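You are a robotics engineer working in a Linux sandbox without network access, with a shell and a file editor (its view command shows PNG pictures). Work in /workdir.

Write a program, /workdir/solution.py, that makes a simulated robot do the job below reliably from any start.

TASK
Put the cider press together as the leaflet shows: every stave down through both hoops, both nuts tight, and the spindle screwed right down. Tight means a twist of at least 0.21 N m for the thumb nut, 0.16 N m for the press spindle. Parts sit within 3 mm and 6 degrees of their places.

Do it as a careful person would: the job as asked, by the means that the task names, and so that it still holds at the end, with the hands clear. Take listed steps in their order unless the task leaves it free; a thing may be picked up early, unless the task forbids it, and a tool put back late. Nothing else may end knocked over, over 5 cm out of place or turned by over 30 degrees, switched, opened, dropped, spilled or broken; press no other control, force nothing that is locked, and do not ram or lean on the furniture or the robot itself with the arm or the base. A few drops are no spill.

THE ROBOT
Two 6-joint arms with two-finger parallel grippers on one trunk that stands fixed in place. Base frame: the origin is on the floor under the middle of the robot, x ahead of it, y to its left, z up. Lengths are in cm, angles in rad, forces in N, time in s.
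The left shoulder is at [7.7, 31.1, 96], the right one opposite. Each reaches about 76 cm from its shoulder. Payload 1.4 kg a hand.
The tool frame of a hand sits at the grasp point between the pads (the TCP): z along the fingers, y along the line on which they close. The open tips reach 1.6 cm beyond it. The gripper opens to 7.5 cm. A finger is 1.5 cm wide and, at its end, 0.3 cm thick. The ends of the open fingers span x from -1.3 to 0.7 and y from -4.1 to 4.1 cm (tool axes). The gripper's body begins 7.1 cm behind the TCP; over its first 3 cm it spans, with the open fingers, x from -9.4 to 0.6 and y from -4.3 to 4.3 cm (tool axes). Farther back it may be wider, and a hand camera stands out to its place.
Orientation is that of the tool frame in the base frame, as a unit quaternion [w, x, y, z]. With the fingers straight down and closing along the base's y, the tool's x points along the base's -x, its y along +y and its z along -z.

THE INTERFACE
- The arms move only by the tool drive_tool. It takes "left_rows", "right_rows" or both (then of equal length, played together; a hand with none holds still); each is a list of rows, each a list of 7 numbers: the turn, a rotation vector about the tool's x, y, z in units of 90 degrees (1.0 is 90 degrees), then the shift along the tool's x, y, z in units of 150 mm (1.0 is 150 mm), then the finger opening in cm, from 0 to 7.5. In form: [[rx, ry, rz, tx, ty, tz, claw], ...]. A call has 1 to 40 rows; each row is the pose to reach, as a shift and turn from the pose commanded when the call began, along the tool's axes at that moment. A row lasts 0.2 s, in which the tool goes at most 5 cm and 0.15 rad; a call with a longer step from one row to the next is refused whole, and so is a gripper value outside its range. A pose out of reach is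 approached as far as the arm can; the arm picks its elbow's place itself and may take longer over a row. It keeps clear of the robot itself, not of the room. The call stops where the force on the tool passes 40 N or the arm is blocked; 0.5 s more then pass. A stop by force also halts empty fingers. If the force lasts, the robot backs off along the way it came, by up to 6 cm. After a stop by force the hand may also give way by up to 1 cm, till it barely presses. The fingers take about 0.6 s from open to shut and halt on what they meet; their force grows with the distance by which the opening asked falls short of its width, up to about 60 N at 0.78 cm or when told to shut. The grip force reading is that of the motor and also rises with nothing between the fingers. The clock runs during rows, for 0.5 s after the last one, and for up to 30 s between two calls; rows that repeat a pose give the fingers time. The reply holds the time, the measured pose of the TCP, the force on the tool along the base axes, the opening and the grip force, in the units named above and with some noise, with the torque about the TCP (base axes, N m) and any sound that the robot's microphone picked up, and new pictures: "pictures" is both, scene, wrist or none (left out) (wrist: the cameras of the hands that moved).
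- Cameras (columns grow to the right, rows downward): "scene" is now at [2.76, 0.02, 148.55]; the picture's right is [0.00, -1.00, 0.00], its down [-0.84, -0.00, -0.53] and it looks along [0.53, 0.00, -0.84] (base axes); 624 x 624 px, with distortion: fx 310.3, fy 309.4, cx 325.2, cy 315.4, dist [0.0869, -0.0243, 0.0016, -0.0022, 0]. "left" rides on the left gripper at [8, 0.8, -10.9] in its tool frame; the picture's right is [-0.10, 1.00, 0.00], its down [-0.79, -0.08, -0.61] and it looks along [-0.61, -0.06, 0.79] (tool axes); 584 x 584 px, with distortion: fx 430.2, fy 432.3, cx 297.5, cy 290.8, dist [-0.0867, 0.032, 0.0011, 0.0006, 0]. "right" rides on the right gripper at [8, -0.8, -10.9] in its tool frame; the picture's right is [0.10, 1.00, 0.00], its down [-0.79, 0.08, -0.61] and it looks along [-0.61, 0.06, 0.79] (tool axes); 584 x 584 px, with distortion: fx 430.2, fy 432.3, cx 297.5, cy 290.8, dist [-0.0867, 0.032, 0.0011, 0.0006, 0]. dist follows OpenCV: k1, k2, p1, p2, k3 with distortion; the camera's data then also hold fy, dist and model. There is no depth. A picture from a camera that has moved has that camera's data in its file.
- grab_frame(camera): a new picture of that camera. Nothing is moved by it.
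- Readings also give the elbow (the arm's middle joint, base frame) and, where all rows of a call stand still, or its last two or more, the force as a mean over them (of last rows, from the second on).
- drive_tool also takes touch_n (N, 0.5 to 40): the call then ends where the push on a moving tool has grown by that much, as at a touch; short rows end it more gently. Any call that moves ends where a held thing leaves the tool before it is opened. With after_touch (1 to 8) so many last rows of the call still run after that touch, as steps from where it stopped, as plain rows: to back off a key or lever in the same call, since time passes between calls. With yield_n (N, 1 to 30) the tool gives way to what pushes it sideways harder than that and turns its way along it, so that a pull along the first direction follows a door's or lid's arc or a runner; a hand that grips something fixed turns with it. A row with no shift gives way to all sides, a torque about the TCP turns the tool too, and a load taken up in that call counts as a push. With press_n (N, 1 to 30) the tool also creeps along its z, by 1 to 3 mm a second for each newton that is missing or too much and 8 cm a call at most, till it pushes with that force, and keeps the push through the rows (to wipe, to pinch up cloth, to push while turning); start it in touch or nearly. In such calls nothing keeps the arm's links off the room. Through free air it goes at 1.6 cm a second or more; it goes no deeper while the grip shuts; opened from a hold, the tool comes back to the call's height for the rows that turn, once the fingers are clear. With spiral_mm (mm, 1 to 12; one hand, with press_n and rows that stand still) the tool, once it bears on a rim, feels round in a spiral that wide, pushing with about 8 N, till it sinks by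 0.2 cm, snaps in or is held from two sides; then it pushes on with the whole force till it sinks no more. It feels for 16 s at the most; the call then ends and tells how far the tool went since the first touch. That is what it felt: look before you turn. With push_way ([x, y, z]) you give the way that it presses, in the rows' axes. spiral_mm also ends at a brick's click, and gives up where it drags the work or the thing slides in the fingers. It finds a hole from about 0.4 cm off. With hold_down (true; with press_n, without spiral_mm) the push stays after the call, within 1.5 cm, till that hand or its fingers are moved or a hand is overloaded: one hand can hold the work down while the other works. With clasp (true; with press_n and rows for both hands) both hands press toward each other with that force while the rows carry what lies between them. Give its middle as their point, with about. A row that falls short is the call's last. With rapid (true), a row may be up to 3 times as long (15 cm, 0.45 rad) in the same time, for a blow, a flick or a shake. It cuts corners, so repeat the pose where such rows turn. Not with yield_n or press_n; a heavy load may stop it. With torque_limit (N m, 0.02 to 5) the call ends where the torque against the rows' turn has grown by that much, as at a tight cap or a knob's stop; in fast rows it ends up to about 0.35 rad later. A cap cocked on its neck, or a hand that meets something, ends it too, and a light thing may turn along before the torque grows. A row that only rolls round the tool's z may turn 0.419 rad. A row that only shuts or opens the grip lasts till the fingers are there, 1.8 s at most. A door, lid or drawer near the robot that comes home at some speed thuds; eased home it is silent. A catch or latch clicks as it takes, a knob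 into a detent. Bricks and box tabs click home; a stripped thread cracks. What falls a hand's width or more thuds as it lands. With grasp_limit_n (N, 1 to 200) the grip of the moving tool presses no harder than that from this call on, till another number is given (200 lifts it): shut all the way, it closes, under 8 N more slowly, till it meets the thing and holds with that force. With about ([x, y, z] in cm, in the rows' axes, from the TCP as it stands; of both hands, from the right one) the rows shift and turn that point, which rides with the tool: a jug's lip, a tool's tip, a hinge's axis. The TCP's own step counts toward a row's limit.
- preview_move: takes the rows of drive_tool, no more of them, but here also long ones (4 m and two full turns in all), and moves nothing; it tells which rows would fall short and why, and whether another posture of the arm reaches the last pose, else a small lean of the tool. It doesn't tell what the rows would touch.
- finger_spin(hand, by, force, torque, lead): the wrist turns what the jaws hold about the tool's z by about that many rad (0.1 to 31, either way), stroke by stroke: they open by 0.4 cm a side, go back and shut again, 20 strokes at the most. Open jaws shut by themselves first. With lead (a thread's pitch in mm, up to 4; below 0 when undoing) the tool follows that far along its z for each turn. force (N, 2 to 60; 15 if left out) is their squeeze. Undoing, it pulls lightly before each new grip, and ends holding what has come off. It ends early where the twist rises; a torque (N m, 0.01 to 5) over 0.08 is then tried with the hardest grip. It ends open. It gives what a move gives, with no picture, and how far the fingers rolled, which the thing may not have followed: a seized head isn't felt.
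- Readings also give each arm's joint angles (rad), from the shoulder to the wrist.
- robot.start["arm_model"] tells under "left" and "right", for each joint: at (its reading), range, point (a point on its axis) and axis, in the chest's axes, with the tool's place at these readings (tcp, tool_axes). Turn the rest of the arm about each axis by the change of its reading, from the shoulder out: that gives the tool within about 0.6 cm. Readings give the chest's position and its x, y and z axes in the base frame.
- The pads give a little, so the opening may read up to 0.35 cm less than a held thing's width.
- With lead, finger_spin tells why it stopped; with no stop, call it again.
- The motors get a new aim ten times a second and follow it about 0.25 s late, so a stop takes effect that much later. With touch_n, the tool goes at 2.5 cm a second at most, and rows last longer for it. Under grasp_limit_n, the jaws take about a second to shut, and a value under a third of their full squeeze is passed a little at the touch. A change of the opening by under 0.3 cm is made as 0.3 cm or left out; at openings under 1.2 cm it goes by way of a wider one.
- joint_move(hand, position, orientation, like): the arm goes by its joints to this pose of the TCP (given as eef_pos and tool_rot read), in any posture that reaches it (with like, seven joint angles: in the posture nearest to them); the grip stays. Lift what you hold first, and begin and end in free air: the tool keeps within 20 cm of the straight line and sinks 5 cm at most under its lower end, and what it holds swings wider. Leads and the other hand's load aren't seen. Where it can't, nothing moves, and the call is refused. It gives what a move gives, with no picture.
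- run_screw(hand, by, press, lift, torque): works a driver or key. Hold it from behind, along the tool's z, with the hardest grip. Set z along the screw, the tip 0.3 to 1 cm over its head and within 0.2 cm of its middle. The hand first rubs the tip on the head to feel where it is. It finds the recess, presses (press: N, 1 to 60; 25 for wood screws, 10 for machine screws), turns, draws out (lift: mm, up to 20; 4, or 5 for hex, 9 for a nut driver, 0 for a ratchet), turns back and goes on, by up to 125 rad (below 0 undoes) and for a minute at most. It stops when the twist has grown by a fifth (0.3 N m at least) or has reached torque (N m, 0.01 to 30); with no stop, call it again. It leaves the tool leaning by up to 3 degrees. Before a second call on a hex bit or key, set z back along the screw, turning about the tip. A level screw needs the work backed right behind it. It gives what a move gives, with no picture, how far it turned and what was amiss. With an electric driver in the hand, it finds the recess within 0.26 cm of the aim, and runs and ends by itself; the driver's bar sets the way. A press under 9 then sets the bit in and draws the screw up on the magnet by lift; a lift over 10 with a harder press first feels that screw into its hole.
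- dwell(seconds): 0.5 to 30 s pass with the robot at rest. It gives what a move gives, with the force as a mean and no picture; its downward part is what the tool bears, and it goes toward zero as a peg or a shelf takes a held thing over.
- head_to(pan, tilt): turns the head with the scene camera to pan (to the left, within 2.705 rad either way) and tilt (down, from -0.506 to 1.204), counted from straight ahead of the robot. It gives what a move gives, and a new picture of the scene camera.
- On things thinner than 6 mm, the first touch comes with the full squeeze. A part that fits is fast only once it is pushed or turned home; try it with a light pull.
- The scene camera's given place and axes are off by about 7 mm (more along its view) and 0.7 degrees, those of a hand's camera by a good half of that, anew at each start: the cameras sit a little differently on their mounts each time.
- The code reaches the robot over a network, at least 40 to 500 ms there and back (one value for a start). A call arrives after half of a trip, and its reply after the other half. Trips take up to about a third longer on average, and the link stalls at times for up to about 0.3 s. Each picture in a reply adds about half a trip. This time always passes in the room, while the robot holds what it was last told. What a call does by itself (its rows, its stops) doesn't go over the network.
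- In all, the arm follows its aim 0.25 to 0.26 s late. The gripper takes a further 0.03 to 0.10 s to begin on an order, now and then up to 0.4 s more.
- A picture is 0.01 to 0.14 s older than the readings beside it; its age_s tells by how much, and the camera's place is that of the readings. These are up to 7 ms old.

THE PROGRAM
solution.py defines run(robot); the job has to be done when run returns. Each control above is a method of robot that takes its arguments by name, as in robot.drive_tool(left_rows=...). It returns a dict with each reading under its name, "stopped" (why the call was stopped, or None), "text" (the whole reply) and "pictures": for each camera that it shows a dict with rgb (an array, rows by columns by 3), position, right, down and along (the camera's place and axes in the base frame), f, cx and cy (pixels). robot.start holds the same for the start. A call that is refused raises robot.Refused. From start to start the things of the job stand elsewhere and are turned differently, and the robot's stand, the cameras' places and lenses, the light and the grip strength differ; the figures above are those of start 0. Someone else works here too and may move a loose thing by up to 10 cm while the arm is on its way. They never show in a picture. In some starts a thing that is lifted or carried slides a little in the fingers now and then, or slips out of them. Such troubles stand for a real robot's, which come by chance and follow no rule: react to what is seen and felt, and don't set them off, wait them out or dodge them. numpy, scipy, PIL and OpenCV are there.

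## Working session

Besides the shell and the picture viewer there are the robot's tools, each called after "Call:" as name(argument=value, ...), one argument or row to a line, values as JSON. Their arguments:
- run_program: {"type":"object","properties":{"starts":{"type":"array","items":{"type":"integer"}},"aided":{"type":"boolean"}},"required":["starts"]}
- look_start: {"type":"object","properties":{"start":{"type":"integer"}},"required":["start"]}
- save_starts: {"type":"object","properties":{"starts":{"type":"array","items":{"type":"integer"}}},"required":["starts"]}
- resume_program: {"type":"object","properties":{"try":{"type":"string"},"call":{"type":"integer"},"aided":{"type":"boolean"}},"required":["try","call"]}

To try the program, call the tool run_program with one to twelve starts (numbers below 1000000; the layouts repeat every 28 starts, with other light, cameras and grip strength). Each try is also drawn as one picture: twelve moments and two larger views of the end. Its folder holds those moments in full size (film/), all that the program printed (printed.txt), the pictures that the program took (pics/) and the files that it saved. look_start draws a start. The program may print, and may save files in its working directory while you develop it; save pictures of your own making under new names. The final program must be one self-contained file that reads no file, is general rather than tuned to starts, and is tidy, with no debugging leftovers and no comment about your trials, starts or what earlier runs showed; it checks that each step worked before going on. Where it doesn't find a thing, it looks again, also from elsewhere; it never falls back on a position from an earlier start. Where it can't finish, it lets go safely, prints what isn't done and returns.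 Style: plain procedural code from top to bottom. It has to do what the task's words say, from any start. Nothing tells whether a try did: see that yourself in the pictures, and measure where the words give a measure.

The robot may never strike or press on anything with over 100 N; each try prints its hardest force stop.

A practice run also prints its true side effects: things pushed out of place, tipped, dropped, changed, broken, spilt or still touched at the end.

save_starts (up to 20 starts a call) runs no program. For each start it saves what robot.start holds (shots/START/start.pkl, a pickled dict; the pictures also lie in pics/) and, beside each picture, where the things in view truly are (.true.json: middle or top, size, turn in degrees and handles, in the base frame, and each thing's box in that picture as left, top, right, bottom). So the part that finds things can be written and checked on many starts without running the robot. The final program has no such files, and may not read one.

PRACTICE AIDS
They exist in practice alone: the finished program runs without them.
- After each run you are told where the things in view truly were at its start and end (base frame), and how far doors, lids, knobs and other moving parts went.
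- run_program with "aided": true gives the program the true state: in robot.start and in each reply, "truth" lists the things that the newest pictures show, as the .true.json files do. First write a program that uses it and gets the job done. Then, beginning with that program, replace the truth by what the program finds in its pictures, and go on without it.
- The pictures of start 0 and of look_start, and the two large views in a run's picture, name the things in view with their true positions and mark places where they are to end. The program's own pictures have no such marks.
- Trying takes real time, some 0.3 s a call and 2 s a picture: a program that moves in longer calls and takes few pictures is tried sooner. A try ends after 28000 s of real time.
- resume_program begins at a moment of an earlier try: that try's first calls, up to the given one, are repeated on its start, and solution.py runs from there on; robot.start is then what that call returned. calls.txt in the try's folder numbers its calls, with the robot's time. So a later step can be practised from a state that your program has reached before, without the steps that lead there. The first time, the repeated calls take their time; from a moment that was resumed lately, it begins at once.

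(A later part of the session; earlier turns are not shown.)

```bash
cd /workdir && ls && wc -l p/*.py
```

```text
ba0.py
ba1.py
ba2.py
ba3.py
ba4.py
ba_cams.pkl
ba_state.pkl
crop.py
d
d_bak
e10.py
e8.py
e9.py
ed.py
ev.sh
f
fake.py
fb.pkl
fb.py
fk.sh
fs.py
lib.py
map.py
mk.sh
mont.py
montage.py
off.py
ov.py
p
p_023
p_026
p_029
pics
plot.py
runs
shots
solution.py
src
start0
t1.py
t10.py
t11.py
t12.py
t2.py
t20.py
t21.py
t22.py
t23.py
t24.py
t25.py
t26.py
t27.py
t28.py
t29.py
t3.py
t30.py
t31.py
t32.py
t33.py
t34.py
t35.py
t36.py
t37.py
t38.py
t39.py
t4.py
t40.py
t41.py
t42.py
t43.py
t44.py
t45.py
t46.py
t47.py
t48.py
t5.py
t6.py
t7.py
t8.py
t9.py
v
v1.py
wstat.py
   176 p/01_geometry.py
   167 p/02_shapes.py
   198 p/03_edges.py
   301 p/04_belief.py
   250 p/05_moves.py
   257 p/06_find.py
   255 p/07_plan.py
   145 p/07b_look.py
   288 p/08_work.py
   104 p/09_screw.py
   170 p/09b_pan.py
    87 p/09c_run.py
    93 p/dev.py
    37 p/x1.py
    63 p/x2.py
    16 p/x3.py
    47 p/x4.py
    40 p/x5.py
    22 p/x6.py
     4 p/x7.py
     7 p/x8.py
    23 p/x9.py
  2750 total
```

```bash
cd /workdir && cat p/01_geometry.py p/02_shapes.py
```

```text
"""Assembles the cider press with both arms.

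Lengths are in cm, angles in rad, and a pose is a 4 x 4 matrix. Every part is known as a few convex solids. Their edges are
fitted to the pictures, and one Kalman filter keeps the parts' poses together with the errors of the arms and cameras.
"""
import cv2
import numpy as np
from scipy.sparse.csgraph import dijkstra
from scipy.spatial import ConvexHull
from scipy.spatial.transform import Rotation

HANDS = ('left', 'right')
OTHER = {'left': 'right', 'right': 'left'}
SIDE = {'left': 1, 'right': -1}
EX, EY, UP = np.eye(3)
TABLE = 74.
RANDOM = np.random.default_rng(0)
NOW = {}


# ---------------------------------------------------------------- geometry

def norm(v):
    return np.linalg.norm(v, axis=-1)


def unit(v):
    return v / (norm(v)[..., None] + 1e-12)


def rot(v):
    """Rotation matrices of rotation vectors."""
    v = np.asarray(v, float)
    half = norm(v)[..., None, None] / (2 * np.pi)
    K = np.cross(np.eye(3), v[..., None, :])
    return np.eye(3) + np.sinc(2 * half) * K + .5 * np.sinc(half) ** 2 * K @ K


def turn(axis, angle):
    return rot(np.multiply.outer(angle, axis))


def rotvec(R):
    return Rotation.from_matrix(R).as_rotvec()


def pose(R=np.eye(3), p=np.zeros(3)):
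    T = np.zeros(np.broadcast_shapes(R.shape[:-2], np.shape(p)[:-1]) + (4, 4))
    T[..., :3, :3], T[..., :3, 3], T[..., 3, 3] = R, p, 1
    return T


def inv(T):
    return np.linalg.inv(T)


def carried(T, points):
    """Points given in the frames T, in the outer frame."""
    return np.asarray(points, float) @ np.swapaxes(T[..., :3, :3], -1, -2) + T[..., None, :3, 3]


def shifted(T, by):
    return pose(T[..., :3, :3], T[..., :3, 3] + by)


def raised(T, by):
    return shifted(T, np.multiply.outer(by, UP))


def backed(T, by):
    return shifted(T, -by * T[..., :3, 2])


def swung(T, centre, angles):
    """T turned about the upright line through centre."""
    return pose(turn(UP, angles), centre) @ shifted(T, -centre)


def twisted(T, d):
    """T shifted by d[:3] and turned by d[3:] about its own origin, along the outer axes."""
    return pose(rot(d[..., 3:]) @ T[..., :3, :3], T[..., :3, 3] + d[..., :3])


def twist_to(A, B):
    return np.r_[B[:3, 3] - A[:3, 3], rotvec(B[:3, :3] @ A[:3, :3].T)]


def twist_at(origin, point):
    """Turns a twist about origin into the same twist about point."""
    M = np.eye(6)
    M[:3, 3:] = np.cross(np.eye(3), origin - point)
    return M


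def both(R):
    return np.kron(np.eye(2), R)


def heading(v):
    return np.arctan2(v[..., 1], v[..., 0])


def wrapped(a, period=2 * np.pi):
    return (a + period / 2) % period - period / 2


def leaning(towards, tilt):
    """Tool axes with the fingers leaning from straight down towards a heading; they close level."""
    return turn(UP, towards) @ turn(EY, -np.asarray(tilt)) @ np.diag([-1., 1, -1])


def grid(*ranges):
    return [a.ravel() for a in np.meshgrid(*ranges, indexing='ij')]


# ---------------------------------------------------------------- the arms

SHOULDER = {hand: np.array([6., 30. * SIDE[hand], 96.]) for hand in HANDS}
LINKS = np.array([26.4, 25.224, 7.4])
OUTSET, ELBOW_KINK = 2., .2402
TCP = np.array([4.4, 0, 16.63])
LIMITS = np.array([[-2.58, 2.58], [-1.535, 2.059], [.42, 3.054], [-1.535, 1.535], [-1.25, 1.25], [-2.059, 2.059]])
TIPS = 1.57


def chain(hand, q):
    """For joint angles q: the places of shoulder, elbow and both wrist joints, the wrist link's axes, and the tool's pose."""
    lean = np.cumsum(q[..., 1:4], -1) - [0, ELBOW_KINK, 0]
    base = turn(UP, q[..., 0])
    out = np.cumsum(np.insert(LINKS * np.sin(lean), 0, OUTSET, -1), -1)
    high = np.cumsum(np.insert(LINKS * np.cos(lean), 0, 0, -1), -1)
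    points = SHOULDER[hand] + out[..., None] * base[..., None, :, 0] + high[..., None] * UP
    wrist = base @ turn(EY, lean[..., 2])
    R = wrist @ turn(EX, q[..., 4]) @ turn(UP, q[..., 5])
    return points, wrist, pose(R, points[..., 3, :] + R @ TCP)


def forward(hand, q):
    return chain(hand, q)[2]


def inverse(hand, T):
    """Joint angles for tool poses; beyond reach the elbow's angle falls below its limit."""
    R = T[..., :3, :3]
    w = T[..., :3, 3] - R @ TCP - SHOULDER[hand]
    M = turn(UP, -heading(w)) @ R
    pitch = np.arctan2(M[..., 0, 2], M[..., 2, 2]) % (2 * np.pi)
    out, high = norm(w[..., :2]) - OUTSET - LINKS[2] * np.sin(pitch), w[..., 2] - LINKS[2] * np.cos(pitch)
    elbow = np.arccos(np.clip((out ** 2 + high ** 2 - LINKS[0] ** 2 - LINKS[1] ** 2) / (2 * LINKS[0] * LINKS[1]), -1, 1))
    upper = np.arctan2(out, high) - np.arctan2(LINKS[1] * np.sin(elbow), LINKS[0] + LINKS[1] * np.cos(elbow))
    elbow = elbow + ELBOW_KINK
    return np.stack([heading(w), upper, elbow, pitch - upper - elbow, -np.arcsin(np.clip(M[..., 1, 2], -1, 1)),
                     np.arctan2(M[..., 1, 0], M[..., 1, 1])], -1)


def slack(q):
    """How far joint angles are from their limits."""
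    return np.minimum(q - LIMITS[:, 0], LIMITS[:, 1] - q).min(-1)


def joint_slopes(points, wrist, T):
    """The twist of the tool for a turn of each joint, as columns."""
    pitch = wrist[..., 1]
    axes = np.stack([0 * pitch + UP, pitch, pitch, pitch, wrist[..., 0], T[..., :3, 2]], -2)
    levers = T[..., None, :3, 3] - points[..., [0, 0, 1, 2, 3, 3], :]
    levers[..., 0, :] += OUTSET * np.cross(pitch, UP)
    return np.swapaxes(np.concatenate([np.cross(axes, levers), axes], -1), -1, -2)


def weight_torques(points, wrist, T, load):
    """What the links and a load (kg) put on the four joints that bear them, in N m."""
    middles = (points[..., :-1, :] + points[..., 1:, :]) / 2
    centres = np.concatenate([middles, points[..., 3:, :] + 5 * T[..., None, :3, 2], T[..., None, :3, 3]], -2)
    masses = np.triu(np.tile([1.3, 1., .5, 1., load], (4, 1)))
    moments = masses @ centres - masses.sum(1)[:, None] * points
    return (np.cross(moments, -.0981 * UP) * np.swapaxes(wrist[..., [1, 1, 1, 0]], -1, -2)).sum(-1)


# ---------------------------------------------------------------- what the things look like

GREEN, RED, WOOD, BLACK, STEEL, BRASS, BROWN, HOLE, WHITE = range(9)
# brightness, red - green and blue - green of each paint, and how far its brightness can be trusted
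PAINT = np.array([[150, -30, -35, .5], [110, 140, -5, .2], [150, 45, -45, .2], [45, 0, 0, 1], [170, 0, 0, 0],
                  [150, 30, -110, .2], [90, 35, -30, .5], [25, 5, -5, 1], [210, 0, 0, .5]], float)
ROD, ROD_TOP, FLOOR, HOOP_TOP, SLOT = 8.5, 18., 3., 6.2, 5.
BEAM_TOP, BUSH_TOP, SHAFT, KNOB = 1.74, 2.3, 6.55, 2.32


def rect(x0, x1, y0, y1, z):
    return [[x0, y0, z], [x1, y0, z], [x1, y1, z], [x0, y1, z]]


def box(x0, x1, y0, y1, z0, z1):
    return rect(x0, x1, y0, y1, z0) + rect(x0, x1, y0, y1, z1)


def lathe(profile, x=0., y=0., n=20):
    k = 2 / (1 + np.cos(np.pi / n))
    return [[x + k * r * np.cos(a), y + k * r * np.sin(a), z] for r, z in profile for a in np.arange(n) * 2 * np.pi / n]


def tube(r, z0, z1, x=0., y=0., n=20):
    return lathe([(r, z0), (r, z1)], x, y, n)


def bore(r, z, x=0.):
    return tube(r, z - .01, z + .005, x, n=16)


def model(solids):
    """Joins convex solids [(points, paint)] into arrays of their corners, face planes and edges."""
    corners, planes, ends, normals, areas, count = [], [], [], [], [], 0
    for points, _ in solids:
        hull = ConvexHull(np.asarray(points, float))
        areas.append(hull.area)
        eq = hull.equations
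        face = np.argmax(eq[:, :3] @ eq[:, :3].T > 1 - 1e-7, axis=1)
        edges = np.array([(tri[(k + 1) % 3], tri[(k + 2) % 3], face[i], face[j]) for i, tri in enumerate(hull.simplices)
                          for k, j in enumerate(hull.neighbors[i]) if j > i and face[i] != face[j]])
        corners.append(hull.points)
        planes.append(eq[np.unique(face)])
        ends.append(edges[:, :2] + count)
        normals.append(eq[edges[:, 2:], :3])
        count += len(points)
    return dict(points=np.vstack(corners), npoints=np.array([len(c) for c in corners]), planes=np.vstack(planes),
                nplanes=np.array([len(p) for p in planes]), ends=np.vstack(ends), normals=np.vstack(normals),
                paint=np.array([paint for _, paint in solids]), corners=corners, areas=areas,
                middle=np.average([c.mean(0) for c in corners], 0, areas))


def pan_solids():
    red = [box(-11, 11, -8, 8, 2.4, FLOOR), box(-11, 11, 7.6, 8, FLOOR, 3.97), box(-1.5, 1.5, -10.8, -8, 2.4, FLOOR)]
    for s in (-1, 1):
        red += [box(s * 11, s * 10.6, -8, 8, FLOOR, 3.97), box(s * 11, s * 1.1, -8, -7.6, FLOOR, 3.97),
                box(s * 1.5, s * 1.1, -10.8, -8, FLOOR, 3.78)]
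        red += [tube(.9, 0, 2.4, s * 9.26, y, 16) for y in (-6.25, 6.25)]
    rods = [lathe([(.39, FLOOR), (.39, ROD_TOP - .1), (.3, ROD_TOP)], x, 0, 16) for x in (-ROD, ROD)]
    return [(p, RED) for p in red] + [(p, STEEL) for p in rods]


def hoop_solids():
    k = np.tan(np.pi / 10)

    def bar(near, far, z):
        return [[r, s * r * k, z] for r in (near, far) for s in (-1, 1)]

    def web(half, z):
        side = np.array([[4.23, half, z], [5.79, half, z]])
        return [*side, *(side * [1, -1, 1]) @ turn(UP, np.pi / 5).T, [5.79, 5.79 * k, z]]

    steel = []
    for low, top in ((0, 1.2), (5, HOOP_TOP)):
        sector = [bar(5.69, 6.02, low) + bar(5.69, 6.02, top - .1) + bar(5.79, 6.02, top),
                  bar(4.04, 4.33, low) + bar(4.04, 4.33, top - .1) + bar(4.04, 4.23, top),
                  web(1.23, low) + web(1.23, top - .1) + web(1.33, top)]
        steel += [np.array(p) @ turn(UP, i * np.pi / 5).T for i in range(10) for p in sector]
    steel += [np.array(box(5.83, 6.14, -.39, .39, 1.2, 5)) @ turn(UP, a).T for a in np.radians([54, 126, 234, 306])]
    steel += [box(s * 6.02, s * 9.8, -1.28, 1.28, 5.62, HOOP_TOP) for s in (-1, 1)]
    return [(p, STEEL) for p in steel] + [(bore(.49, HOOP_TOP, x), GREEN) for x in (-ROD, ROD)]


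def finger_solids(s):
    cuts = [rect(back, front, 0, s * thick, z) for z, back, front, thick in
            ((TIPS, -.57, .58, .3), (-1.2, -2.7, .62, .75), (-4.2, -5.4, .65, 2.))]
    return [(cuts[0] + cuts[1], BLACK), (cuts[1] + cuts[2], BLACK)]


def rig_solids(s):
    return [(box(-2, 8.2, -.7 + .5 * s, .7 + .5 * s, -12.9, -11.6), BLACK), (box(7.8, 10.4, .8 * s - 1.3, .8 * s + 1.3, -13.6, -11.4), BLACK)]


MODEL = {kind: model(solids) for kind, solids in dict(
    pan=pan_solids(),
    hoop=hoop_solids(),
    stave=[(box(-1.15, 1.15, -.6, .6, .2, 8.8) + box(-.95, .95, -.4, .4, 0, 9), WOOD)],
    rack=[(box(-12, 12, -4.8, 4.8, 0, 2.75), BROWN)],
    plunger=[(tube(3.9, 0, 1.5, n=32), WOOD), (tube(1.19, 1.5, 9.6), WOOD), (tube(1.19, 9.6, 10.5), STEEL)],
    sleeve=[(tube(.98, 0, 5.6), BLACK), (bore(.5, 5.6), HOLE), (bore(.5, .005), HOLE)],
    nut=[(lathe([(1.49, .6), (1.49, 1.52), (1.42, 1.6)], n=24), BRASS), (tube(1., 0, .6), BRASS), (bore(.46, 1.6), HOLE)],
    beam=[(box(-10, 10, -1.6, 1.6, 0, BEAM_TOP), RED), (tube(1.2, BEAM_TOP, BUSH_TOP), BRASS), (bore(.8, BUSH_TOP), HOLE),
          (bore(.49, BEAM_TOP, -ROD), HOLE), (bore(.49, BEAM_TOP, ROD), HOLE)],
    spindle=[(lathe([(.37, 0), (.47, .1), (.47, 2.3)], n=16), STEEL), (tube(.58, 2.3, SHAFT, n=16), STEEL),
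             (tube(KNOB - .03, SHAFT + .03, SHAFT + 1.53, n=24), BLACK)],
    block=[(box(-3, 3, -3, 3, 0, 3.3), BROWN), (bore(.66, 3.3), HOLE)],
    leaflet=[(np.array(box(0, .3, -20.8, 20.8, 0, 29.4)) @ turn(EY, .515).T, WHITE)],
    trunk=[(box(-8, 17.5, -44, 44, 70, 86), BLACK)] + [(tube(6.5, 86, 101, 6, y, 8), BLACK) for y in (-30, 30)],
    wrist=[(box(-9.5, -2.9, -3, 3, -3, 3), BLACK), (box(-6, 3.3, -3.3, 3.3, -10.7, -3), BLACK)],
    link=[(box(-3.6, 3.6, -3.4, 3.4, -2, 26), WHITE)]).items()}
FINGER = {s: model(finger_solids(s)) for s in (-1, 1)}
KNUCKLE = {s: model([(box(-7, .7, 0, s * 2.3, -6.8, -4.2), BLACK)]) for s in (-1, 1)}
PALM = model([(box(-9.4, .8, -5.5, 5.5, -8.6, -5.9), BLACK), (tube(2.9, -19, -8.6, -4.4, n=10), BLACK)])
RIG = {hand: model(rig_solids(SIDE[hand])) for hand in HANDS}
ROUND = ('plunger', 'sleeve', 'nut', 'spindle')
# How well a thing that is in its place fits its outline, compared with the others.
CRISP = dict(spindle=.55, hoop=.8, nut=.85, pan=1.15)
MASS = dict(hoop=.4, stave=.02, plunger=.1, sleeve=.03, beam=.3, nut=.06, spindle=.06)

# For keeping clear, a thing is a few upright prisms: x, y, bottom, top, half length, half width, corner radius, wall.
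BULK = {kind: np.array([[*p, 0, 0][:7] + [p[7] if len(p) > 7 else 99] for p in prisms], float) for kind, prisms in dict(
    pan=[(0, 0, 0, FLOOR, 11, 8), (0, 0, FLOOR, 4, 11, 8, 0, .4), (0, -9.4, 2.4, 3.8, 1.5, 1.4),
         (-ROD, 0, FLOOR, ROD_TOP, 0, 0, .4), (ROD, 0, FLOOR, ROD_TOP, 0, 0, .4)],
    hoop=[(0, 0, 0, HOOP_TOP, 0, 0, 6.15, 2.05), (-7.9, 0, 5.6, HOOP_TOP, 1.9, 1.3), (7.9, 0, 5.6, HOOP_TOP, 1.9, 1.3)],
    stave=[(0, 0, 0, 9, 1.15, .6)],
    rack=[(0, 0, 0, 2.75, 12, 4.8)],
    plunger=[(0, 0, 0, 1.5, 0, 0, 3.9), (0, 0, 1.5, 10.5, 0, 0, 1.2)],
    sleeve=[(0, 0, 0, 5.6, 0, 0, 1)],
    nut=[(0, 0, 0, 1.6, 0, 0, 1.5)],
    beam=[(0, 0, 0, BEAM_TOP - .2, 10, 1.6), (0, 0, 1, BUSH_TOP, 0, 0, 1.2)],
    spindle=[(0, 0, 0, SHAFT, 0, 0, .6), (0, 0, SHAFT, SHAFT + 1.56, 0, 0, KNOB)],
    block=[(0, 0, 0, 3.3, 3, 3)],
    leaflet=[(x, 0, 0, top, 2.5, 21) for x, top in ((2.5, 9), (7.5, 18), (12.5, 26))],
    press=[(0, 0, 0, 4, 11, 8), (0, 0, 4, 12, 0, 0, 6.2), (0, 0, 4, 18.4, 10, 1.6)],
    trunk=[(5, 0, 0, 87, 12.5, 44), (-2.5, 0, 0, 160, 0, 0, 4.5)]).items()}


def skin(prisms, step=1.5):
    """Points spread over the sides of prisms."""
    points = []
    for x, y, bottom, top, a, b, r, _ in prisms:
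        if r:
            ring = r * turn(UP, np.linspace(0, 2 * np.pi, int(2 * np.pi * r / step) + 4, endpoint=False))[:, :2, 0]
        else:
            ring = np.transpose(grid(np.linspace(-a, a, int(2 * a / step) + 2), np.linspace(-b, b, int(2 * b / step) + 2)))
            ring = ring[(np.abs(ring) == [a, b]).any(1)]
        points += [[x + u, y + v, z] for u, v in ring for z in np.linspace(bottom, top, int((top - bottom) / step / 1.5) + 2)]
    return np.array(points)


def hand_balls(hand):
    """Balls that fill a hand, in its tool frame: x, y, z, radius, and the side to which the opening moves them."""
    balls = []
    for z, back, r in ((1.42, -.6, .16), (.8, -1.15, .21), (0, -1.8, .28), (-.8, -2.4, .35), (-1.7, -3.15, .48),
                       (-2.7, -4.1, .7), (-3.8, -5.1, .95), (-5.2, -7.2, 1.15), (-6.2, -9.4, 1.15)):
        for x in np.linspace(back + r, .62 - r, int((.62 - back - 2 * r) / max(.9, 1.8 * r)) + 2):
            balls += [(x, s * r, z, r, s) for s in (-1, 1)]
    balls += [(x, y, -7.4, 1.45, 0) for x, y in zip(*grid(np.linspace(-8.1, -.5, 4), np.linspace(-3.8, 3.8, 4)))]
    balls += [(-4.4, 0, z, 3.2, 0) for z in (-10.5, -13.5, -16.6)]
    balls += [(x, .5 * SIDE[hand], -12.2, 1., 0) for x in np.arange(-1, 7.5, 1.3)]
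    return np.array(balls + [(9., .8 * SIDE[hand], -12.2, 1.65, 0)])


SKIN = {kind: skin(prisms) for kind, prisms in BULK.items() if kind != 'trunk'}
BALLS = {hand: hand_balls(hand) for hand in HANDS}
```

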